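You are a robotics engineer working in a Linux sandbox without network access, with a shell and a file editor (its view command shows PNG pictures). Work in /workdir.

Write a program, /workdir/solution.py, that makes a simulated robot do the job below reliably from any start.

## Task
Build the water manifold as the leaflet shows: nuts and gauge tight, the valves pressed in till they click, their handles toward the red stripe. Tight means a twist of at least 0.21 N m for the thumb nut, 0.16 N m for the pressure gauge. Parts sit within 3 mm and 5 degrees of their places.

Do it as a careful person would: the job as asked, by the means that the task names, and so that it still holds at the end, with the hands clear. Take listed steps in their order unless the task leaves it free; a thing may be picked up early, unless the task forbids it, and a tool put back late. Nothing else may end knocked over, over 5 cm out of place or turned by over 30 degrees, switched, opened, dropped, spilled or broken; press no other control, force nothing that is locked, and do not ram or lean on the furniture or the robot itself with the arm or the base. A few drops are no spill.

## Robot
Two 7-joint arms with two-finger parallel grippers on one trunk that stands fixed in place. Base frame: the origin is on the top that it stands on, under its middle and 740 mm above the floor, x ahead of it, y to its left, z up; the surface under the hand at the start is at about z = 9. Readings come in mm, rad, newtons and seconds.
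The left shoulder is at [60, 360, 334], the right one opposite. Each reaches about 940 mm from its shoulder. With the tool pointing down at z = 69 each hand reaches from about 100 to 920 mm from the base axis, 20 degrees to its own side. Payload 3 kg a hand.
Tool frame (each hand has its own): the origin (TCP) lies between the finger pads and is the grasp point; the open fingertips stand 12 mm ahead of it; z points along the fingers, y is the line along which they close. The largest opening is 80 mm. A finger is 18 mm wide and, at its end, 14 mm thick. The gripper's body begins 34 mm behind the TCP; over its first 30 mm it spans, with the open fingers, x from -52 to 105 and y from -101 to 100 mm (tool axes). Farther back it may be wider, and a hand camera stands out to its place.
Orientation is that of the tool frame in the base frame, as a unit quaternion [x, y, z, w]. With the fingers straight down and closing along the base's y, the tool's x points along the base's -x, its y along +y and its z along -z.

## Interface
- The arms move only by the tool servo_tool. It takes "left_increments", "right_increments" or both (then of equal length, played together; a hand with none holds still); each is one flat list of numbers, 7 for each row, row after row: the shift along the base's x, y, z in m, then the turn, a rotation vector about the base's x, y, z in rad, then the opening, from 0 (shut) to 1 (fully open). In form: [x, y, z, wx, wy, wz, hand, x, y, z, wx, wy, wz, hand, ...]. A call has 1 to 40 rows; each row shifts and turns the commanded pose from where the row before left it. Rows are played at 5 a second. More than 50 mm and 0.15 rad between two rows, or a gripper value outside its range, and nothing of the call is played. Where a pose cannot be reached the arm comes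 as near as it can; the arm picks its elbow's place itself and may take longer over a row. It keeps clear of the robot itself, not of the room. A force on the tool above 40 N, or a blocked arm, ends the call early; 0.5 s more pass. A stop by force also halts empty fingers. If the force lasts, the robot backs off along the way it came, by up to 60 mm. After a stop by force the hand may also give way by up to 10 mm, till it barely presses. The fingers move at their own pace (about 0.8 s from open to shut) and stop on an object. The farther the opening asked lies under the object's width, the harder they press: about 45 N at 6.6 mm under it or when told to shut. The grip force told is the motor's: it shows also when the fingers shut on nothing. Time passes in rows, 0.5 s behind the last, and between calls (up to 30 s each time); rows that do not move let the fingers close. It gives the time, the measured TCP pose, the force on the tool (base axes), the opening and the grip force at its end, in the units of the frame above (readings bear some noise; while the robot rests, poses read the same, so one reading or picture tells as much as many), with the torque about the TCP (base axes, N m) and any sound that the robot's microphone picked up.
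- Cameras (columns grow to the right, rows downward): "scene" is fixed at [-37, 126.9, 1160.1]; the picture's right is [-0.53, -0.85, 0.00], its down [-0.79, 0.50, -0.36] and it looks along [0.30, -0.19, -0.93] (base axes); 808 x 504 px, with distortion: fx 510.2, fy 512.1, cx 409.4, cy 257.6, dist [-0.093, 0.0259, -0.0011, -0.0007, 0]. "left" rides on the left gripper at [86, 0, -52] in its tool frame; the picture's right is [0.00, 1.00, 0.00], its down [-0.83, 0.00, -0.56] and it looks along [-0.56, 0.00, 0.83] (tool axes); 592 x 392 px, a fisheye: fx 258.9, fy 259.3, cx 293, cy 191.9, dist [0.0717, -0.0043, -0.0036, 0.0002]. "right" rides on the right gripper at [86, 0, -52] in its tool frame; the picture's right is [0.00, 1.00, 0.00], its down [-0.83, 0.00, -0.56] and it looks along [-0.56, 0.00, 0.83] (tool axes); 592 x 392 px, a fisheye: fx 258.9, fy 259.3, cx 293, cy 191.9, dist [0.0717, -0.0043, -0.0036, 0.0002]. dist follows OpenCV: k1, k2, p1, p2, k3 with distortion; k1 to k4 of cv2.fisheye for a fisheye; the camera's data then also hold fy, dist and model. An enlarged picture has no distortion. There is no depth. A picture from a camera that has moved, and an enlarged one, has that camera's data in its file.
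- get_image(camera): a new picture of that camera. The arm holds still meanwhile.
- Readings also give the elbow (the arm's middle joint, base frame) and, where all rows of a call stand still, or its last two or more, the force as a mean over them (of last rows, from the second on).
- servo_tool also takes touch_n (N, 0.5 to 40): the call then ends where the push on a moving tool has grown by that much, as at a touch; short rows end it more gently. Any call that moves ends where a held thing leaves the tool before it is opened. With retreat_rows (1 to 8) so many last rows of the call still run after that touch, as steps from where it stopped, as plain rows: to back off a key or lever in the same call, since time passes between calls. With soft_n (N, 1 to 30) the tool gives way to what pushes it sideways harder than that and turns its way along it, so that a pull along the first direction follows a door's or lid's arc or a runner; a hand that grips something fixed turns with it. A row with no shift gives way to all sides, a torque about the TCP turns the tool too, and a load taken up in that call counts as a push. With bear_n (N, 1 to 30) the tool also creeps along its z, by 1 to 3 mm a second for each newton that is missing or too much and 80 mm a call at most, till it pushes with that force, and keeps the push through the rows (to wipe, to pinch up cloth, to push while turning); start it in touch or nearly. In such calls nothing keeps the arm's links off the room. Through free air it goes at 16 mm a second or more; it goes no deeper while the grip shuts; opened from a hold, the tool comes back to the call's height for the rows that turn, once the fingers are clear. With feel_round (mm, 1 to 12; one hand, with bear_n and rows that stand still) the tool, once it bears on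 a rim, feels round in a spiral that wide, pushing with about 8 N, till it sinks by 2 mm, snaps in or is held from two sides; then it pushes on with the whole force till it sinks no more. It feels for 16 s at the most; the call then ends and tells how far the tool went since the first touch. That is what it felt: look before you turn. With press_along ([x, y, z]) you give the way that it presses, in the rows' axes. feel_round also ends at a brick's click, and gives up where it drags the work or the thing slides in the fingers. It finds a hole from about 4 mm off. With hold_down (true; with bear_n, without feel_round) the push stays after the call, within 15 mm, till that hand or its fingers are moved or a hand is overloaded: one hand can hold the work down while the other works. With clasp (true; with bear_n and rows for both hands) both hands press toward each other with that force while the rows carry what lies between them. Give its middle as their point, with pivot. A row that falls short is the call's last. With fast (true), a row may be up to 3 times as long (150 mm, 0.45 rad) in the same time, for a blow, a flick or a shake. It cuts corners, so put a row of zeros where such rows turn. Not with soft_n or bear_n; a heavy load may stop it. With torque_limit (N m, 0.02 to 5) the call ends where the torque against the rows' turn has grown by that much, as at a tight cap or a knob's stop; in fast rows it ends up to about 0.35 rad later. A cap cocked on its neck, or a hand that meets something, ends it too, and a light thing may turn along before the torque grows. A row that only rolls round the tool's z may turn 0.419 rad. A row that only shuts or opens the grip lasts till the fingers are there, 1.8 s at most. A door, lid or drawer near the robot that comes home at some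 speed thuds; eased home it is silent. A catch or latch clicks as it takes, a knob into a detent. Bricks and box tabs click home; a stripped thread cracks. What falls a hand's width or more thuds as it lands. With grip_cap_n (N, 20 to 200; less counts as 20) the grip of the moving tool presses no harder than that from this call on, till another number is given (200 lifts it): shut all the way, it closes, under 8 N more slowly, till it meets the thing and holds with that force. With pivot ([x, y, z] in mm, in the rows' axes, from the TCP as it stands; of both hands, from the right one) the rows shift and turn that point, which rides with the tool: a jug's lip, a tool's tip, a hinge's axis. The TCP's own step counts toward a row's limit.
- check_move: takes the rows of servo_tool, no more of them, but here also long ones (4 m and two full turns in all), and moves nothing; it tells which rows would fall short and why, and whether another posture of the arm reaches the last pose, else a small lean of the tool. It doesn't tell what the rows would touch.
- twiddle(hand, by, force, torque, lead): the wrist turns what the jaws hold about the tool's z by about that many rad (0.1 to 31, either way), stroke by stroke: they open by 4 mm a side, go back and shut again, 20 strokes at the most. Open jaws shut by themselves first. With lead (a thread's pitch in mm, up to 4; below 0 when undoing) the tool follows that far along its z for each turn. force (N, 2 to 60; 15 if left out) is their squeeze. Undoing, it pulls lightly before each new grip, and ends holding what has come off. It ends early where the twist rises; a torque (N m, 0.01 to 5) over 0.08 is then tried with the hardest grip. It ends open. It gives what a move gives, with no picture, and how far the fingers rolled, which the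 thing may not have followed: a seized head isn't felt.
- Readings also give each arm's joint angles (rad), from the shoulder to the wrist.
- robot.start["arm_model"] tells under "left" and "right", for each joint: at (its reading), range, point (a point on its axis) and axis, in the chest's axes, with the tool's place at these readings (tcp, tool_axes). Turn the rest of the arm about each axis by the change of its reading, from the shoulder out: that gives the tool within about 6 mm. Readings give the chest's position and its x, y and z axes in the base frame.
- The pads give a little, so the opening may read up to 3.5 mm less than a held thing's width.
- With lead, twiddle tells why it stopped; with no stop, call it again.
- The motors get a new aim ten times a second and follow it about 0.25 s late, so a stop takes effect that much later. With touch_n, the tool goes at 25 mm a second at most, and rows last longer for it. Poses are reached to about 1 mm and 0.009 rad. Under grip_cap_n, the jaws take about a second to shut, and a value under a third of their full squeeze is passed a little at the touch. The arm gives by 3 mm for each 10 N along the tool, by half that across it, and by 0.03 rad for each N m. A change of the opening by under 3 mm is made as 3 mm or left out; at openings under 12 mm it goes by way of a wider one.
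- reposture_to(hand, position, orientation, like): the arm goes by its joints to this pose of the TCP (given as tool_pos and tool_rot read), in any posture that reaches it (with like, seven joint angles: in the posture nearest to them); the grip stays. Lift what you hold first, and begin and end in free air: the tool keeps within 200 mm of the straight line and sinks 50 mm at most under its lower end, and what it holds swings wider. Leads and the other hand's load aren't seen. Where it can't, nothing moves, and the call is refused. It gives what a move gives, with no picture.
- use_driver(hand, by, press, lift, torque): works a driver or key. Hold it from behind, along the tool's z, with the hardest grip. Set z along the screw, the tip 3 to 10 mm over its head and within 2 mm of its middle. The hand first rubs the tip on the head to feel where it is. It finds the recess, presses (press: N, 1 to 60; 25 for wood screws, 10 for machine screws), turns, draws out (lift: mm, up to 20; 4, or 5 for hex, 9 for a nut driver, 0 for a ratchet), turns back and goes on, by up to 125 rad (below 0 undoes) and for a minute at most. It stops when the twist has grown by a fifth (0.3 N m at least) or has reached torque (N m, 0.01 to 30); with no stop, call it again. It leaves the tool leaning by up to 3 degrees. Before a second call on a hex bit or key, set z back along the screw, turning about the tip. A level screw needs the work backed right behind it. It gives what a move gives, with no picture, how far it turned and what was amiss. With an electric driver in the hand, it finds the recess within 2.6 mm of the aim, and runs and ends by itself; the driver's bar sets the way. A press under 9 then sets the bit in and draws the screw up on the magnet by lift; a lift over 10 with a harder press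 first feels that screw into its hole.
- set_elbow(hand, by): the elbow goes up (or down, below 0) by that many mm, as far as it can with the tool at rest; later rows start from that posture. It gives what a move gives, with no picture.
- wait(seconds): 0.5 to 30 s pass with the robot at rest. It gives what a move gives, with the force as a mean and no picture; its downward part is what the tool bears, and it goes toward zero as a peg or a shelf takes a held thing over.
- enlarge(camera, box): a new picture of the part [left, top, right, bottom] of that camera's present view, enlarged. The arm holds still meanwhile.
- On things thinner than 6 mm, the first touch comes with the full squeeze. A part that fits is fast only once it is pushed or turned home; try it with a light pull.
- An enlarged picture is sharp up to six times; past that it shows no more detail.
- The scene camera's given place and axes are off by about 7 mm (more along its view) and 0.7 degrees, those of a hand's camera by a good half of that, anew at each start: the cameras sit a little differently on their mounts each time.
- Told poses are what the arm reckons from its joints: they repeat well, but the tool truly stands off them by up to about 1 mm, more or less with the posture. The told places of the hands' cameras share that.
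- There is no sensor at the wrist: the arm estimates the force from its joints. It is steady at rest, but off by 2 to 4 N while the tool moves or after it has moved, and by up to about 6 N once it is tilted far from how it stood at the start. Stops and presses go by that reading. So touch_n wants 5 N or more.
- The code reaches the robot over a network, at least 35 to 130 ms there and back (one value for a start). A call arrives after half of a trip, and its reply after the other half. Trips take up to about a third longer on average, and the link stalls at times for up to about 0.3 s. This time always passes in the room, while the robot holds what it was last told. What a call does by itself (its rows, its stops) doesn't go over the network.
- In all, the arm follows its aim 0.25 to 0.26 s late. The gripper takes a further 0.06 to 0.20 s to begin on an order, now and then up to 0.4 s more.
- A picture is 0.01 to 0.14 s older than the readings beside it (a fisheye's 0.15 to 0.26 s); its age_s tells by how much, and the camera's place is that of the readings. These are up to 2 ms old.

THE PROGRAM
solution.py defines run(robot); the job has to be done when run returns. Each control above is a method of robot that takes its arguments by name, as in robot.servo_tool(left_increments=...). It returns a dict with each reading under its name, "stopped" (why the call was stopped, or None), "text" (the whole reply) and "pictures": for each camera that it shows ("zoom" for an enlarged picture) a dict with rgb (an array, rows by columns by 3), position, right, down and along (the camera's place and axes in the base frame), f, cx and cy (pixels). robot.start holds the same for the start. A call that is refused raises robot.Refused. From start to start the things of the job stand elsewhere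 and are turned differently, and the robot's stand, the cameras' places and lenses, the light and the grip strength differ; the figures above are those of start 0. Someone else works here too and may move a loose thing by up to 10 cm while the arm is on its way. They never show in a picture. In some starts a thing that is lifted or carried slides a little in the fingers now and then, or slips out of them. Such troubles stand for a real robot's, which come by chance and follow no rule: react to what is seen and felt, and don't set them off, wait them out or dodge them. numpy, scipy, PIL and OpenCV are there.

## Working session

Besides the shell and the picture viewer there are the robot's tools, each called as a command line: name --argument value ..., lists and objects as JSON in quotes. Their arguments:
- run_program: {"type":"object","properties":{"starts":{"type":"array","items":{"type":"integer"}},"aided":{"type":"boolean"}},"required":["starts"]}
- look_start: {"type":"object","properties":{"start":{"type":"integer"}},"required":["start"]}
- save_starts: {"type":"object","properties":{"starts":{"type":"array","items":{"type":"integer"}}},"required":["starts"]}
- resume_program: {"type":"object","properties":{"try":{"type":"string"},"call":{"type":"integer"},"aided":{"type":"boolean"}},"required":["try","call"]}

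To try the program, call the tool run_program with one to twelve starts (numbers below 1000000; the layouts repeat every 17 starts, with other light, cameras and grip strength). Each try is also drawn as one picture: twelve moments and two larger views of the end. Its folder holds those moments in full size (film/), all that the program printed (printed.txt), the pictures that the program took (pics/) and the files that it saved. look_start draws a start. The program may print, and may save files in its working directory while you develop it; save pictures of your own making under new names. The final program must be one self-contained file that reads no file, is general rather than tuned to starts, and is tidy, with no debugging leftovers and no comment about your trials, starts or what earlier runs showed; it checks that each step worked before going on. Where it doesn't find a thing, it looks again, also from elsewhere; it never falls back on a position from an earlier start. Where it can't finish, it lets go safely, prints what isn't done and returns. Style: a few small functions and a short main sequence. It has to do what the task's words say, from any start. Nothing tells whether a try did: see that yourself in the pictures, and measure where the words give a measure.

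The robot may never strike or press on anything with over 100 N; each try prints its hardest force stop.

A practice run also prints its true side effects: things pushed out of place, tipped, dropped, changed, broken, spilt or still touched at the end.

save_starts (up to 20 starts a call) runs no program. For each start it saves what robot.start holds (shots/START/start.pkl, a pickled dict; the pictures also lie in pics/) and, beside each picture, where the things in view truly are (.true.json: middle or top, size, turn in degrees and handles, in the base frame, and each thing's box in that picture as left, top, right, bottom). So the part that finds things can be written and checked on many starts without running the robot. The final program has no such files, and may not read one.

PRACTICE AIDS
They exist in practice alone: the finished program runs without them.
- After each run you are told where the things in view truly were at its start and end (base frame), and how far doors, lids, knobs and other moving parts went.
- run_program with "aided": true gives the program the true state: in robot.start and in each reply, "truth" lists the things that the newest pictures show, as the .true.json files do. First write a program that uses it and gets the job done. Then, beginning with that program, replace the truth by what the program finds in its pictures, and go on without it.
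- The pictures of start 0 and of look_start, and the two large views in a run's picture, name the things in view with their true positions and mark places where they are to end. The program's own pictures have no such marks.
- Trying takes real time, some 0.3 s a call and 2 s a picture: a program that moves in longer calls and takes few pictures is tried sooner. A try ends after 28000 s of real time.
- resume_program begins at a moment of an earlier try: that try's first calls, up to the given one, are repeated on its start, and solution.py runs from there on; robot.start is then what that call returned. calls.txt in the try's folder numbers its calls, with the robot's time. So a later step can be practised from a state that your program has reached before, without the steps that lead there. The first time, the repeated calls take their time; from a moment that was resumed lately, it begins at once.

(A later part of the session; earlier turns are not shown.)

```bash
cd /workdir && cat src/plan.py devlog.py dev.py lg.sh
```

```text
# ---------------------------------------------------------------- the parts and how they can be held

SPARE, TIGHT, BACK = 12, 6, 60


def pinches(point, closing, width, cost, depths=(0, 4, 8)):
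    """Grasps across a thing from all sides: the tool's pose in the thing's frame, the width and the cost."""
    first = -Z if abs(closing[2]) < 0.5 else X
    for y, angle, depth in itertools.product((closing, -closing), np.radians(np.arange(0, 360, 15)), depths):
        z = apply(spin(y, angle), first)
        yield pose(point - depth * z, np.array([np.cross(y, z), y, z]).T), width, cost + depth ** 2 / 50


def round_pinches(point, width, cost, depths=(0, 4, 8), step=30):
    for angle in np.radians(np.arange(0, 180, step)):
        yield from pinches(point, apply(spin(Z, angle), X), width, cost, depths)


class Kind(Looks):
    """A kind of part: how it looks, lies, is held and goes in."""

    def __init__(self, name, shape, step, ups, turns, grasps, lean):
        super().__init__(shape, step)
        self.name, self.ups, self.lean = name, ups, lean
        self.hover = shift(z=40 + self.radius / 4)
        self.turns = np.array([spin(Z, 2 * np.pi * k / turns) for k in range(turns)])
        self.grasps, self.widths, self.costs = (np.array(column) for column in zip(*grasps))
        itself = [(shape, np.eye(4))]
        fits = (self.room_for(2, np.eye(4), itself) > 0) & (gaps(LENS, self.grasps, itself) > 0)
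        self.grasps, self.widths, self.costs = self.grasps[fits], self.widths[fits], self.costs[fits]

    def room_for(self, spare, T, things):
        """The room that a hand, opened by so much more than needed, has at each grasp of a part at T."""
        room = np.zeros(len(self.grasps))
        for width in set(self.widths):
            room[self.widths == width] = gaps(hand_shape(min(80, int(width) + spare), BACK), T @ self.grasps[self.widths == width], things, 12)
        return room

    def beside(self, hold, width):
        """The added cost of each grasp while the other hand has this hold."""
        room = self.room_for(SPARE, np.eye(4), [(hand_shape(width + SPARE, BACK), hold)])
        return np.where(room > 3, (12 - room) / 4, np.inf)

    @functools.cache
    def beside_grasp(self, k):
        return self.beside(self.grasps[k], int(self.widths[k]))


def bar_kind(colour):
    grasps = [grasp for y in (8, -20, 36, -50, 66) for grasp in pinches((0, y, 20), X, 29, abs(y - 8) / 12, (0, 6, 11))]
    grasps += [*pinches((0, 8, 15), Z, 30, 1, (2,)), *pinches((0, -52, 15), Z, 30, 5, (2,))]
    grasps += [grasp for y in PORTS[1:] for grasp in round_pinches((0, y, 42.5), 28, 4, (0,))]
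    return Kind(f"{colour} bar", bar_shape(colour), 8, [Z, X, -X], 1, grasps, 0.8)


def valve_kind(colour):
    grasps = [*round_pinches(Z * 4.5, 15, 0.5, step=15), *round_pinches(Z * 62, 22, 1.5, step=15), *pinches(Z * 33.4, Z, 67, 2),
              *pinches(Z * 44, Y, 23, 0), *pinches((6, 0, 44), X, 35, 1), *pinches((6, 0, 30), X, 35, 1)]
    grasps += [grasp for x in (-6, 6) for grasp in pinches((x, 0, 33.4), Z, 67, 3.5, (4, 8))]
    return Kind(f"{colour} valve", valve_shape(colour), 3.5, [Y, -Y, X, Z, -Z], 1, grasps, 0.28)


@functools.cache
def kinds():
    strap = [grasp for x in (0, -25, 25, -50, 50) for grasp in pinches((x, 0, 13), Y, 24, abs(x) / 40, (2, 5, 8))]
    strap += [grasp for x in (0, -42, 42) for grasp in pinches((x, 0, 13), Z, 8, 1, (2,))]
    gauge = [*round_pinches(Z * 31, 50, 0, (0, 4, 12)), *round_pinches(Z * 8, 19, 1, (0, 4)), *pinches(Z * 21, Z, 42, 3, (0,))]
    nut = [*round_pinches(Z * 13, 31, 0, (2.5, 8)), *round_pinches(Z * -2, 17, 2, (0,))]
    return {kind.name: kind for kind in [
        bar_kind("red"), bar_kind("blue"), valve_kind("red"), valve_kind("blue"),
        Kind("gauge", GAUGE, 4, [Z, -Z, X + Z], 12, gauge, 0.1), Kind("strap", STRAP, 4.5, [Z, -Z, Y], 2, strap, 0.8),
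        Kind("nut", NUT, 3, [Z, -Z, X], 12, nut, 0.1)]}


class Part:
    def __init__(self, kind, T=None):
        self.kind, self.T, self.placed, self.tries = kind, T, False, 0

    @property
    def middle(self):
        return apply(self.T, self.kind.centre)


# ---------------------------------------------------------------- choosing grasps

HANDOVER = 4


def reach_costs(cell, arm, tools, aside, without=None):
    """Postures for tool poses shifted aside, and the cost of reaching both those and the poses themselves."""
    if not len(tools):
        return np.zeros((0, 7)), np.zeros(0)
    q_aside, cost = arm.chain.solve(aside)
    q, reached = arm.chain.follow(tools, q_aside, 16)
    wrist = hand_shape(40)[-1:]
    room = np.minimum(cell.room(arm, q, wrist, without=without), cell.room(arm, q_aside, wrist, without=without))
    room = np.minimum(room, gaps(hand_shape(40), aside, [cell.other(arm).foot]) - 10)
    return q_aside, np.where(reached & (room > 5), (cost + arm.chain.strain(q)) / 2 + 10 / room.clip(5), np.inf)


def placings(cell, arm, kind, goals, holds, widths):
    """For each hold the cost of putting the part at its best goal, which goal that is, and the posture above it."""
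    tools = goals[None] @ holds[:, None]
    room = np.array([gaps(hand_shape(int(width) + TIGHT, BACK), row, cell.things(), 10) if -hold[2, 2] > math.cos(kind.lean)
                     else np.zeros(len(goals)) for row, hold, width in zip(tools, holds, widths)])
    cost, q = np.full(room.shape, np.inf), np.zeros((*room.shape, 7))
    q[room > 0.8], cost[room > 0.8] = reach_costs(cell, arm, tools[room > 0.8], kind.hover @ tools[room > 0.8])
    best = cost.argmin(1)
    return cost.min(1) + 20 * (1 + holds[:, 2, 2]), best, q[np.arange(len(holds)), best]


def prospects(cell, kind, goals):
    """For each arm what each grasp will cost till the part is at a goal, with one handover at most."""
    direct = {arm: placings(cell, arm, kind, goals, kind.grasps, kind.widths)[0] + kind.costs for arm in cell.arms}
    upright = np.flatnonzero(kind.grasps[:, 2, 2] < -0.99)
    return {arm: np.min([direct[arm]] + [kind.costs + HANDOVER + kind.beside_grasp(int(k)) + direct[cell.other(arm)][k]
                                         for k in upright if direct[cell.other(arm)][k] < np.inf], 0)
            for arm in cell.arms}


def pickings(cell, part, goals):
    """The ways to pick a part up that lead to a goal, best first: arm, grasp, opening and the posture before it."""
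    kind, options, later = part.kind, [], prospects(cell, part.kind, goals)
    wide, narrow = (kind.room_for(spare, part.T, cell.things(part)) for spare in (SPARE, TIGHT))
    ks = np.flatnonzero(narrow > 1)
    for arm in cell.arms:
        tools = part.T @ kind.grasps[ks]
        postures, costs = reach_costs(cell, arm, tools, tools @ shift(z=-BACK), part)
        costs += (3 - wide[ks]).clip(0, 5) + 3 * (1 + tools[:, 2, 2]) + cell.rng.random(len(ks)) * 2 * (part.tries - 1)
        for i in np.argsort(costs + np.minimum(later[arm][ks], 12))[:min(30, np.isfinite(costs).sum())]:
            k = int(ks[i])
            twice = kind.costs[k] + HANDOVER + np.min(kind.beside_grasp(k) + later[cell.other(arm)])
            opening = kind.widths[k] + (SPARE if wide[k] > min(2, narrow[k] - 0.5) else TIGHT)
            options.append((costs[i] + min(later[arm][k], twice), arm, k, opening, postures[i]))
    return [option[1:] for option in sorted(options, key=lambda option: option[0]) if option[0] < 60]


def draggings(cell, part):
    """The ways to slide a part to where more grasps reach it, best first: arm, shift and the posture over the part."""
    kind, things, options = part.kind, cell.things(part), []
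    top = apply(part.T, kind.heart) * [1, 1, 0] + Z * apply(part.T, kind.corners)[:, 2].max()
    tools = np.array([pose(top) @ spin(Z, yaw) @ pose(turn=lean) @ DOWN @ shift(z=-12) for yaw in np.radians(np.arange(0, 360, 30))
                      for lean in np.array([0 * X, X, -X, Y, -Y]) * 0.3])
    starts = [(arm, *reach_costs(cell, arm, tools, shift(z=BACK) @ tools, part)) for arm in cell.arms]
    for angle, length in itertools.product(np.radians(np.arange(0, 360, 20)), (40, 90, 180)):
        way = apply(spin(Z, angle), length * X)
        path = shifts(np.linspace(0, way, 10))
        room = gaps(kind.shape, path @ part.T, things[1:])
        if room.min() > min(room[0] - 0.5, 4) and part.middle[0] + way[0] > 110 and abs(part.middle[1] + way[1] - cell.plate.T[1, 3]) < 700:
            gain = np.sqrt((kind.room_for(SPARE, path[-1] @ part.T, things) > 2).mean()) * 60 - length / 40
            clear = gaps(hand_shape(0, BACK), path[:, None] @ tools, things, 10).reshape(10, -1).min(0)
            for arm, postures, costs in starts:
                costs = np.where(clear > 3, costs + reach_costs(cell, arm, tools, path[-1] @ tools, part)[1] - clear / 3, np.inf)
                options.append((costs.min() + 30 * (1 + tools[costs.argmin(), 2, 2]) - gain, arm, way, postures[costs.argmin()]))
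    return [option[1:] for option in sorted(options, key=lambda option: option[0]) if option[0] < 60]


def meeting(cell, giver, grasp):
    """Where the giver should hold its part for the other hand to take a grasp: the cost and both postures."""
    taker = cell.other(giver)
    poses = np.tile(np.eye(4), (3000, 1, 1))
    poses[:, :3, :3] = Rotation.random(3000, random_state=0).as_matrix()
    poses[:, :3, 3] = cell.rng.uniform((280, -170, 130), (470, 170, 270), (3000, 3)) - poses[:, :3, :3] @ giver.load.kind.centre
    ease = sum(((poses @ hold)[:, :3, 2] * unit(poses[:, :3, 3] - arm.chain.point[0] - 200 * Z)).sum(1)
               for arm, hold in ((giver, giver.hold), (taker, grasp)))
    poses = poses[np.argsort(-ease)[:120]]
    q_giver, cost = giver.chain.solve(poses @ giver.hold)
    q_taker, more = reach_costs(cell, taker, poses @ grasp, poses @ grasp @ shift(z=-BACK))
    room = np.minimum(cell.room(giver, q_giver), gaps(hand_shape(80, BACK), poses @ grasp, cell.things()))
    links = norm(giver.chain.links(q_giver)[:, :9, None] - taker.chain.links(q_taker)[:, None, :9], axis=3).min((1, 2))
    cost = np.where((room > BERTH) & (links > ARMS_APART + 50), cost + more + poses[:, 2, 3] / 100, np.inf)
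    k = cost.argmin()
    return cost[k], q_giver[k], q_taker[k]


# ==== dev
import pickle,time,os
np.set_printoptions(precision=2,suppress=True,linewidth=200)
_LOG=open('log.txt','w'); _N=[0]; _T0=time.time(); _VIEWS=[]; _TR=[]
def note(*a):
    print('  #',*a,file=_LOG,flush=True)
_call=Arm.call
def _logged(self,control,**k):
    try: r=_call(self,control,**k)
    except Trouble as e:
        print('REFUSED',self.name,e,file=_LOG,flush=True); raise
    _N[0]+=1
    if control not in('wait',):
        extra={a:b for a,b in k.items() if 'increments' not in a and a not in('position','orientation','like','hand','camera')}
        inc=k.get(self.name+'_increments')
        known=('time_s','left_','right_','chest','left ','right ','stops so far','truth')
        txt=' | '.join(l[:230] for l in r['text'].split('\n') if l and not l.startswith(known)) if control not in('get_image','enlarge') else len(_VIEWS)
        print(_N[0],'%.0fs/%.0f'%(self.readings['time_s'],time.time()-_T0),self.name[0].upper(),control[:6],extra or '',('d=%s'%(np.array(inc[:3])*len(inc)/7*1000)) if inc else '',self.T[:3,3],'F',self.read('contact_force'),'gap',self.gap,txt,file=_LOG,flush=True)
    return r
Arm.call=_logged
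_look=Cell.look
def _look2(self,arm,points=None):
    v=_look(self,arm,points); pic=list(arm.readings['pictures'].values())[0]
    _VIEWS.append(1)
    tr=arm.readings.get('truth'); _TR[:]=[tr]+_TR[:8]
    pickle.dump(dict(truth=tr,pic=pic,h=arm.name,mount=arm.mount,tool=v.tool,gap=arm.gap,q=[a.q for a in self.arms],gaps=[a.gap for a in self.arms],hold=arm.hold if arm.load else None,load=arm.load and arm.load.kind.name,
       plate=self.plate and self.plate.T,parts=[(p.kind.name,p.T,p.placed) for p in self.parts]),open('v%03d.pkl'%(len(_VIEWS)-1),'wb'))
    return v
Cell.look=_look2
def save(cell,name):
    ix=lambda p:None if p is None else cell.parts.index(p)
    S=dict(n=_N[0],plate=cell.plate.T,fix=[T for _,T in cell.fixtures[4:]],parts=[(p.kind.name,p.T,p.placed) for p in cell.parts],arms=[(a.mount,a.opening,ix(a.load),a.hold,a.camera) for a in cell.arms],start={k:v for k,v in cell.start.items()} if name=='s0' else None)
    pickle.dump(S,open(name+'.pkl','wb')); print('SAVED',name,'call',_N[0],file=_LOG,flush=True)
def restore(robot,path):
    S=pickle.load(open(path,'rb')); S['start']=pickle.load(open(os.path.dirname(path)+'/s0.pkl','rb'))['start']; now=robot.start; _N[0]=S['n']
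    class R:
        start=S['start']
        def __getattr__(s,k): return getattr(robot,k)
    cell=Cell(R()); cell.start=S['start']; cell.arms[0].readings.update(now)
    cell.plate=Part(Looks(PLATE,6),S['plate']); cell.unseen.clear()
    cell.fixtures+=[(PLATE,cell.plate.T),(WALLS,cell.plate.T),(BLOCK,S['fix'][0]),(LEAFLET,S['fix'][1])]
    for n,T,pl in S['parts']:
        cell.parts.append(Part(kinds()[n],T)); cell.parts[-1].placed=pl
    for a,(m,o,l,h,c) in zip(cell.arms,S['arms']): a.mount,a.opening,a.load,a.hold=m,o,None if l is None else cell.parts[l],h
    return cell
def truth(cell,word):
    for t in cell.arms[0].readings.get('truth') or []:
        if word in str(t.get('name')): note('TRUTH',{k:v for k,v in t.items() if k not in ('box','boxes')})

_NAMES={'red bar':'hot water manifold','blue bar':'cold water manifold','red valve':'hot outlet valve','blue valve':'cold outlet valve','nut':'thumb nut','gauge':'pressure gauge','strap':'clamp strap'}
def err(cell,kind,T):
    c=apply(T,kind.centre); best=None
    for tr in _TR:
        ts=[t for t in tr or [] if t['name']==_NAMES[kind.name]]
        if ts:
            t=min(ts,key=lambda t:np.linalg.norm(c-t['centre']))
            if best is None or np.linalg.norm(c-t['centre'])<np.linalg.norm(c-best['centre'])-30: best=t
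    if best is None: return ''
    return 'ERR %s tilt %.0f/%s'%(np.round(c-best['centre'],1),np.degrees(np.arccos(np.clip(T[2,2],-1,1))),best.get('tilt'))
def final(cell):
        r=cell.arms[0].call('get_image',camera='scene'); tr=r.get('truth') or []
        for t in tr: note('END',t['name'],apply(inv(cell.plate.T),t['centre']).round(1),t['yaw'],t.get('tilt'))
_SW=[]; _swing=Arm.swing; _ARMS=[]
_cinit=Cell.__init__
def _cinit2(self,robot):
    _cinit(self,robot); _ARMS[:]=self.arms
Cell.__init__=_cinit2
def _swing2(self,q):
    o=_ARMS[self is _ARMS[0]]
    d=dict(arm=self.name,q0=self.q,q1=np.array(q),oq=o.q,gap=self.gap,ogap=o.gap,load=self.load and self.load.kind.name,hold=self.hold if self.load else None,n=_N[0],ok=False)
    try:
        r=_swing(self,q); d['ok']=r is not False; d['q2']=self.q; return r
    finally:
        _SW.append(d)
        with open('swings.pkl','ab') as f: pickle.dump(d,f)
Arm.swing=_swing2
def which(robot,run='022'):
    import glob
    for p in sorted(glob.glob(f'/workdir/runs/{run}_start*/s0.pkl')):
        S=pickle.load(open(p,'rb'))
        if np.allclose(S['start']['left_tool_pos'],robot.start['left_tool_pos']) and np.allclose(S['start']['right_tool_pos'],robot.start['right_tool_pos']): return p
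import pickle,sys,glob,json,os
for f in ['geom','shapes','view','see','kin','arm','move','find','plan','work','main']:
    if os.path.exists(f'/workdir/src/{f}.py'): exec(compile(open(f'/workdir/src/{f}.py').read(),f,'exec'))
from mont import mont
np.set_printoptions(precision=2,suppress=True,linewidth=160)
def ortho(view,T,xs,ys,res,grid=10):
    """rectified on plane z=0 of T; picture: x up, y left"""
    gx=np.arange(xs[1],xs[0],-res); gy=np.arange(ys[1],ys[0],-res)
    P=np.stack(np.broadcast_arrays(gx[:,None],gy[None,:],0.),-1)
    im=view.sample(view.rgb,view.project(apply(T,P)))[...,::-1].copy()
    if grid:
        o=im.copy()
        for x in np.arange(np.ceil(xs[0]/grid)*grid,xs[1],grid):
            r=int(round((xs[1]-x)/res)); cv2.line(o,(0,r),(im.shape[1],r),(0,255,0),1); cv2.putText(im,'%d'%x,(0,r),0,.35,(0,0,0))
        for y in np.arange(np.ceil(ys[0]/grid)*grid,ys[1],grid):
            c=int(round((ys[1]-y)/res)); cv2.line(o,(c,0),(c,im.shape[0]),(0,255,0),1); cv2.putText(im,'%d'%y,(c-8,10),0,.3,(0,0,0))
        im=cv2.addWeighted(im,.8,o,.2,0)
    return im
def draw(view,things,others=(),step=1.5,scale=1,im=None):
    if im is None: im=cv2.resize(view.rgb[...,::-1].copy(),None,fx=scale,fy=scale,interpolation=cv2.INTER_CUBIC)
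    for k,(shape,T) in enumerate(things):
        p,o,c=visible_outline(view,shape,T,[t for j,t in enumerate(things) if j!=k]+list(others),step)
        if len(p):
            for u in (view.project(apply(T,p))+.5)*scale-.5: cv2.circle(im,(int(u[0]*16),int(u[1]*16)),12,(0,255,0),-1,cv2.LINE_AA,4)
    return im
def loadpic(f):
    p=json.load(open(f[:-4]+'.json')); p['rgb']=cv2.imread(f)[...,::-1].copy(); return p
def note(*a): print("  #",*a)
def err(*a): return ""
def lastrun(s): return sorted(glob.glob(f'/workdir/runs/*_start{s}'))[-1]
_CELLS={}
class FakeRobot:
    class Refused(Exception):pass
    def __init__(s,st): s.start=st
def lv(run,k):
    """view k of a run, with .robot, .d (logged state), .things"""
    d=pickle.load(open(f'{run}/v{k:03d}.pkl','rb')); s=int(run.split('start')[-1])%17
    if s not in _CELLS: _CELLS[s]=Cell(FakeRobot(pickle.load(open(f'/workdir/shots/{s}/start.pkl','rb'))))
    cell=_CELLS[s]; v=View(d['pic'],d['mount']); v.tool=d['tool']; v.d=d
    v.robot=[(hand_shape(round(d['gap']))[:3],d['tool'])]
    for a,q,g in zip(cell.arms,d['q'],d['gaps']):
        v.robot+=[(BALL,pose(p)) for p in a.chain.links(q[None])[0][:(7 if a.name==d['h'] else 10)]]
        if a.name!=d['h']: v.robot.append((hand_shape(round(g)),a.chain.forward(q[None])[0][0]))
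    v.fixed=[(TABLE,np.eye(4)),(POLE,np.eye(4))]+[a.foot for a in cell.arms]+([(PLATE,d['plate']),(WALLS,d['plate'])] if d['plate'] is not None else [])
    v.parts=[(kinds()[n].shape,T) for n,T,p in d['parts'] if T is not None]
    return v
def wire(v,things,im=None,col=(0,255,0),step=2):
    im=v.rgb[...,::-1].copy() if im is None else np.ascontiguousarray(im)
    for solids,T in things:
        for s in solids:
            p,_=s.outline(apply(inv(T),v.T[:3,3]),step)
            for u in v.project(apply(T,p)):
                if abs(u).max()<2000: cv2.circle(im,(int(u[0]+.5),int(u[1]+.5)),0,col,-1)
    return im
def edgepic(v,shape,T,others=(),reach=1.5,step=2,im=None):
    if im is None: im=v.rgb[...,::-1].copy()
    e=find_edges(v,shape,T,list(others)+v.robot,reach,step)
    for p,w,m in zip(v.project(apply(T,e[0])),e[3],misfit(v,e,T)):
        cv2.circle(im,(int(p[0]*16),int(p[1]*16)),10,(0,255,0) if w>.5 and abs(m)<reach/2 else (255,0,255),-1,cv2.LINE_AA,4)
    return im
def cell_at(run,k,sname='s0'):
    """Cell as at view k of a run"""
    S=pickle.load(open(f'{run}/s0.pkl','rb')); d=pickle.load(open(f'{run}/v{k:03d}.pkl','rb'))
    cell=Cell(FakeRobot(S['start'])); cell.plate=Part(Looks(PLATE,6),d['plate']); cell.unseen.clear()
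    cell.fixtures+=[(PLATE,cell.plate.T),(WALLS,cell.plate.T),(BLOCK,S['fix'][0]),(LEAFLET,S['fix'][1])]
    for n,T,pl in d['parts']:
        cell.parts.append(Part(kinds()[n],T)); cell.parts[-1].placed=pl; cell.parts[-1].tries=1
    for a,q,g,m in zip(cell.arms,d['q'],d['gaps'],S['arms']):
        setq(a,q,g); a.mount=m[0]
        if a.name==d['h'] and d['load']:
            c=[p for p in cell.parts if p.kind.name==d['load'] and not p.placed]
            a.load=c[0] if len(c)==1 else cell.parts[d['li']] if 'li' in d else c[0]; a.hold=d['hold']; a.width=g
    return cell
def setq(a,q,g=None):
    T=a.chain.forward(np.array(q)[None])[0][0]
    a.readings.update({a.name+'_joint angles':list(q),a.name+'_tool_pos':list(T[:3,3]),a.name+'_tool_rot':list(Rotation.from_matrix(T[:3,:3]).as_quat())})
    if g is not None: a.readings[a.name+'_finger_gap']=g
def nviews(run): return len(glob.glob(run+'/v*.pkl'))
def goals_of(cell,step):
    base=next((p for p in cell.parts if p.kind.name==step.base),cell.plate)
    return base.T@step.seat@kinds()[step.name].turns
def tname(cell,solids):
    for n in ('TABLE','POLE','PLATE','WALLS','BLOCK','LEAFLET','FOOT','BALL'):
        if solids is globals()[n]: return n
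    return next((k.name for k in kinds().values() if k.shape is solids),'other')
def why(cell,shape,T,things,lim=4):
    out=[]
    for solids,U in things:
        for i,a in enumerate(shape):
            for j,b in enumerate(solids):
                g=gaps([a],T,[([b],U)])[0]
                if g<lim: out.append(f'h{i}-{tname(cell,solids)}{j}:{g:.1f}')
    return ' '.join(out)
def views_before(run,word):
    """index of the last view before each log line containing word"""
    k=None; out=[]
    for l in open(run+'/log.txt'):
        if ' get_im ' in l or ' enlarg ' in l: k=int(l.split()[-1])
        if word in l and k not in out: out.append(k)
    return out
LOGH=[]
#!/bin/bash
# lg.sh start [all]
d=$(ls -d /workdir/runs/${R:-*}_start$1 | tail -1); echo $d
if [ "$2" = all ]; then cat $d/log.txt; else grep -v " repost  .*gap [0-9.]* $\| get_im \| enlarg \|servo_ .*gap [0-9.]* $" $d/log.txt; fi | sed 's/the force on the tool changed by.*/TOUCH/; s/  */ /g' | cut -c1-${W:-220}
```

```bash
cd /workdir && cat h3.py hdata.py && cat ksim.py && cat p1.py
```

```text
from hdata import *
import time,collections
C=[c for c in pickle.load(open('holds.pkl','rb')) if c['e']<2.5 and abs(c['dt'])<2.5 and '022' in c['run']]
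def multi(kind,views,tool,hold,things):
    starts=[tool@pose((x,0,z),Y*tip)@inv(hold) for x in (-9,0,9) for z in (-4,5,14) for tip in (-.45,-.22,0,.22,.45)]
    sl=slack_along(tool,SLIPPED)
    rough=sorted((kind.fit(views,T,things,sl,(8,3)) for T in starts),key=lambda f:-f[1])[:4]
    return max((kind.fit(views,T,things,sl,(3,2,1.2)) for T,_ in rough),key=lambda f:f[1])
def one(job):
    i,c=job; rng=np.random.default_rng(i); t0=time.time()
    v,kind,T,others=hv(c['run'],c['k']); views=[v]+([lv(c['run'],c['second'])] if c['second'] else [])
    if gaps(LENS,v.d['hold'],[(kind.shape,np.eye(4))])[0]<0: return None
    U,q=kind.fit(views,T,others,slack_along(v.tool,HELD),(5,3,2,1.2)); r=dict(name=c['name'],run=c['run'],k=c['k'],nv=len(views),q=q,e=terr(kind,U,[c['t']])[:2])
    if q<0.62 or i%4==0:
        s=rng.uniform(-1,1,3)*(9,9,.4)+(0,5,0)
        if i%8==0: s*=0.3
        hold=v.d['hold']@pose((s[0],0,s[1]),Y*s[2])
        r['s']=s; r['q0']=kind.fit(views,v.tool@inv(hold),others,slack_along(v.tool,HELD),(5,3,2,1.2))[1]
        W,qw=multi(kind,views,v.tool,hold,others); r['qw']=qw; r['ew']=apart(pose(apply(W,kind.centre),W[:3,:3]),pose(apply(U,kind.centre),U[:3,:3])); r['t']=time.time()-t0
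    return r
if __name__=='__main__':
    import multiprocessing as mp
    with mp.Pool(2) as P: R=[r for r in P.map(one,list(enumerate(C)),4) if r]
    pickle.dump(R,open('/tmp/h3.pkl','wb'))
    for n in ('bar','strap','nut','gauge','valve'):
        for nv in (1,2):
            q=[r['q'] for r in R if n in r['name'] and r['nv']==nv]
            if q: print(n,nv,len(q),np.percentile(q,[0,5,25,50,75]))
    for r in R:
        if 's' in r and (r['q']<.62 or r['ew'][0]>2 or r['ew'][1]>.04 or r['q0']>.5): print(r['run'][9:],r['k'],r['name'],r['nv'],'q %.2f'%r['q'],r['s'],'q0 %.2f qw %.2f e %.1f %.1f t %.0f'%(r['q0'],r['qw'],r['ew'][0],np.degrees(r['ew'][1]),r['t']))
    print(sum('s' in r for r in R))
from pdata import *
def held_views(run):
    out=[]
    for k in range(nviews(run)):
        d=pickle.load(open(f'{run}/v{k:03d}.pkl','rb'))
        if d['load']: out.append((k,d['load']))
    return out
def hv(run,k):
    v=lv(run,k); d=v.d; kind=kinds()[d['load']]; T=v.tool@inv(d['hold'])
    c=apply(T,kind.centre)
    others=v.fixed+[(kinds()[n].shape,U) for n,U,p in d['parts'] if U is not None and (p or n!=d['load'])]
    return v,kind,T,others
"""offline kinematic run of the planner with perfect perception"""
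from pdata import *
import dev,time,collections
RES={r:p for r,H,p in pickle.load(open('/workdir/p1.pkl','rb'))}
LOG=[]
dev.note=lambda *a:LOG.append(' '.join(str(x) for x in a))
def fake_call(self,control,**k):
    cell=self.cell; cell.n[control]+=1
    if control=='reposture_to':
        q=np.array(k['like']); o=cell.other(self)
        d=np.linalg.norm(self.chain.links(np.linspace(self.q,q,15))[1:,8,None]-o.chain.links(o.q[None])[0,:9],axis=2).min()
        if d<196: cell.n['refused']+=1; raise Trouble('refused')
        setq(self,q)
    if control=='servo_tool':
        rows=np.reshape(k[self.name+'_increments'],(-1,7)); T=self.T; q=self.q[None]
        for r in rows:
            T=T.copy(); T[:3,3]+=r[:3]*1000; T[:3,:3]=cv2.Rodrigues(r[3:6])[0]@T[:3,:3]
        lo,hi=self.chain.low,self.chain.high; self.chain.low,self.chain.high=lo-.02,hi+.02
        q,ok=self.chain.follow(T[None],q,8); self.chain.low,self.chain.high=lo,hi
        if not ok[0]: cell.n['short']+=1; LOG.append('SHORT')
        g=rows[-1,6]*80
        if g==0: g=self.width if self.load else getattr(self,'expect',0)
        setq(self,q[0],g)
    return dict(stopped='twist' if control=='twiddle' else None,text='snap')
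Arm.call=fake_call
class V:
    def __init__(s,arm): s.T=arm.T@arm.camera
Cell.look=lambda self,arm,points=None:V(arm)
Looks.fit=lambda self,views,T,*a,**k:(T,1.0)
Looks.match=lambda self,views,T:(np.ones(1),np.ones(1))
dev.mask_known=lambda *a:None
dev.find_parts=lambda *a:None
dev.search=lambda kind,views,others,places,*known:known[0]
_grasp=dev.grasp
def g2(arm,part,k): arm.expect=part.kind.widths[k]; _grasp(arm,part,k)
dev.grasp=g2
def fast(arm,seated): arm.slide(seated); return True
for st in STEPS:
    if st.fasten: st.fasten=fast
def sits2(cell,arm,part,goal):
    look_about(cell,apply(goal,part.kind.centre),180+part.kind.radius/2,cell.look(arm)); part.T=goal; return True
dev.sits=sits2
def blame(cell,arm,q):
    other=cell.other(arm); q=q[None]; tool=arm.chain.forward(q)[0]; links=arm.chain.links(q); theirs=other.chain.links(other.q[None])[0]; sh=arm.shape(SWAY)
    out=why(cell,sh,tool,cell.things()+[(BALL,pose(p)) for p in [arm.chain.point[1],*links[0,2:6]]],6)+' |o '+why(cell,arm.shape(),tool,other.body(other.q)[:1],6)+' |f '+why(cell,sh,tool,[other.foot]+[(BALL,pose(p)) for p in theirs],18)
    D=np.linalg.norm(links[0,:9,None]-theirs[:9],axis=2)
    if D.min()<206: out+=' links%s %.0f'%(np.array(np.unravel_index(D.argmin(),D.shape)),D.min())
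    for solids,T in cell.things()+other.body(other.q)[:1]:
        for j,solid in enumerate(solids):
            g=solid.height(apply(inv(T),links[0,2:])).max(1)-LINK_RADIUS
            if T is not arm.foot[1] and g.min()<6: out+=' L%d-%s%d:%.0f'%(g.argmin()+2,tname(cell,solids),j,g.min())
    return out
_fw=dev.swing_to
def fw(cell,arm,goal):
    try: _fw(cell,arm,goal)
    except Trouble as e:
        r=cell.room_now(arm,np.array([arm.q,goal])); cell.n['noway']+=1
        LOG.append(f'NOWAY {e} {sys._getframe(1).f_code.co_name} rooms {r} from {arm.T[:3,3]} to {arm.chain.forward(goal[None])[0][0][:3,3]} q {goal} other {cell.other(arm).q} A: {blame(cell,arm,arm.q)} B: {blame(cell,arm,goal)}')
        raise
dev.swing_to=fw
_ftw=dev.first_that_works
def ftw(action,options):
    try: return _ftw(action,options)
    except Trouble: LOG.append(f'EXHAUSTED {sys._getframe(1).f_code.co_name} {len(options)}'); raise
dev.first_that_works=ftw
def setup(run,seed):
    cell,_=empty_cell(run); cell.n=collections.Counter(); rng=np.random.default_rng(seed); cell.rng=np.random.default_rng(seed)
    for a in cell.arms: a.cell=cell
    for p,(n,T) in zip(cell.parts,RES[run]): p.T=T
    for p in cell.parts if seed else []:
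        for _ in range(20):
            if p.kind.name=='nut' or abs(p.T[2,2])<.98 and abs(p.T[2,2])>.1: break
            c=p.middle*[1,1,0]; T=pose(c+[*rng.uniform(-70,70,2),0])@spin(Z,rng.uniform(-.5,.5))@pose(-c)@p.T
            if gaps(p.kind.shape,T,cell.things(p)[1:])[0]>12 and apply(T,p.kind.centre)[0]>100 and abs(apply(T,p.kind.centre)[1]-cell.plate.T[1,3])<720: p.T=T; break
    return cell
def one(job):
    run,seed=job; t0=time.time(); LOG.clear(); cell=setup(run,seed); out=[]
    for i,st in enumerate(STEPS):
        n=len(LOG); errs=[]
        for attempt in range(4):
            try: install(cell,st); break
            except Trouble as e:
                errs.append(str(e)[-11:]); LOG.append(f'TROUBLE {i} '+str(e))
                if attempt==0: pickle.dump(dict(run=run,parts=[(p.kind.name,p.T,p.placed) for p in cell.parts],q=[a.q for a in cell.arms],step=i),open(f'/tmp/fail_{run.split("start")[1]}_{seed}_{i}.pkl','wb'))
                with contextlib.suppress(Trouble): recover(cell,keep=attempt%2==0)
        else:
            out.append(f'FAIL {i} {st.name} {errs}')
            pickle.dump(dict(run=run,parts=[(p.kind.name,p.T,p.placed) for p in cell.parts],q=[a.q for a in cell.arms],step=i),open(f'/tmp/fail_{run.split("start")[1]}_{seed}_{i}.pkl','wb'))
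            for a in cell.arms: a.load=None
            p=[p for p in cell.parts if p.kind.name==st.name and not p.placed][0]; p.T=goals_of(cell,st)[0]; p.placed=True
            continue
        h=sum(l.startswith('taker') for l in LOG[n:])
        if errs or h>('valve' in st.name): out.append(f'{i}:{st.name} h{h} {errs or ""}')
    print(run[14:],seed,'%.0fs'%(time.time()-t0),'swings',cell.n['reposture_to'],'noway',cell.n['noway'],'ref',cell.n['refused'],'short',cell.n['short'],out,flush=True)
    open(f'/tmp/ksim_{run.split("start")[1]}_{seed}.txt','w').write('\n'.join(LOG))
if __name__=='__main__':
    import multiprocessing as mp
    seed=int(sys.argv[1]); runs=[r for r in RUNS[:17] if len(sys.argv)<3 or r.split('start')[1] in sys.argv[2:]]
    with mp.Pool(2) as P: P.map(one,[(r,seed) for r in runs],1)
from pdata import *
import dev,time
dev.note=lambda *a:None
def one(run):
    LOGH.clear(); t0=time.time()
    cell,views=empty_cell(run); tr=truths(run)
    find_parts(cell,views,apply(cell.plate.T,(40,0,0)),(340,720))
    out=[]
    for p in cell.parts:
        if p.T is None: out.append(p.kind.name+' NONE'); continue
        e,dt,t=terr(p.kind,p.T,tr)
        if e>3 or abs(dt)>5: out.append('%s e%.0f dt%.0f(%s)'%(p.kind.name,e,dt,t and t['tilt']))
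    H=[(k.name,*terr(k,T,tr)[:2],ev,sh,q,rests,free,T) for k,T,ev,sh,q,rests,free in LOGH]
    print(run[9:],'%.0fs'%(time.time()-t0),out,flush=True)
    return run,H,[(p.kind.name,p.T) for p in cell.parts]
if __name__=='__main__':
    import multiprocessing as mp
    runs=[r for r in RUNS if len(sys.argv)<2 or r.split('start')[1] in sys.argv[1:]]
    with mp.Pool(2) as P: res=P.map(one,runs,1)
    pickle.dump(res,open('/tmp/p1.pkl','wb'))
```

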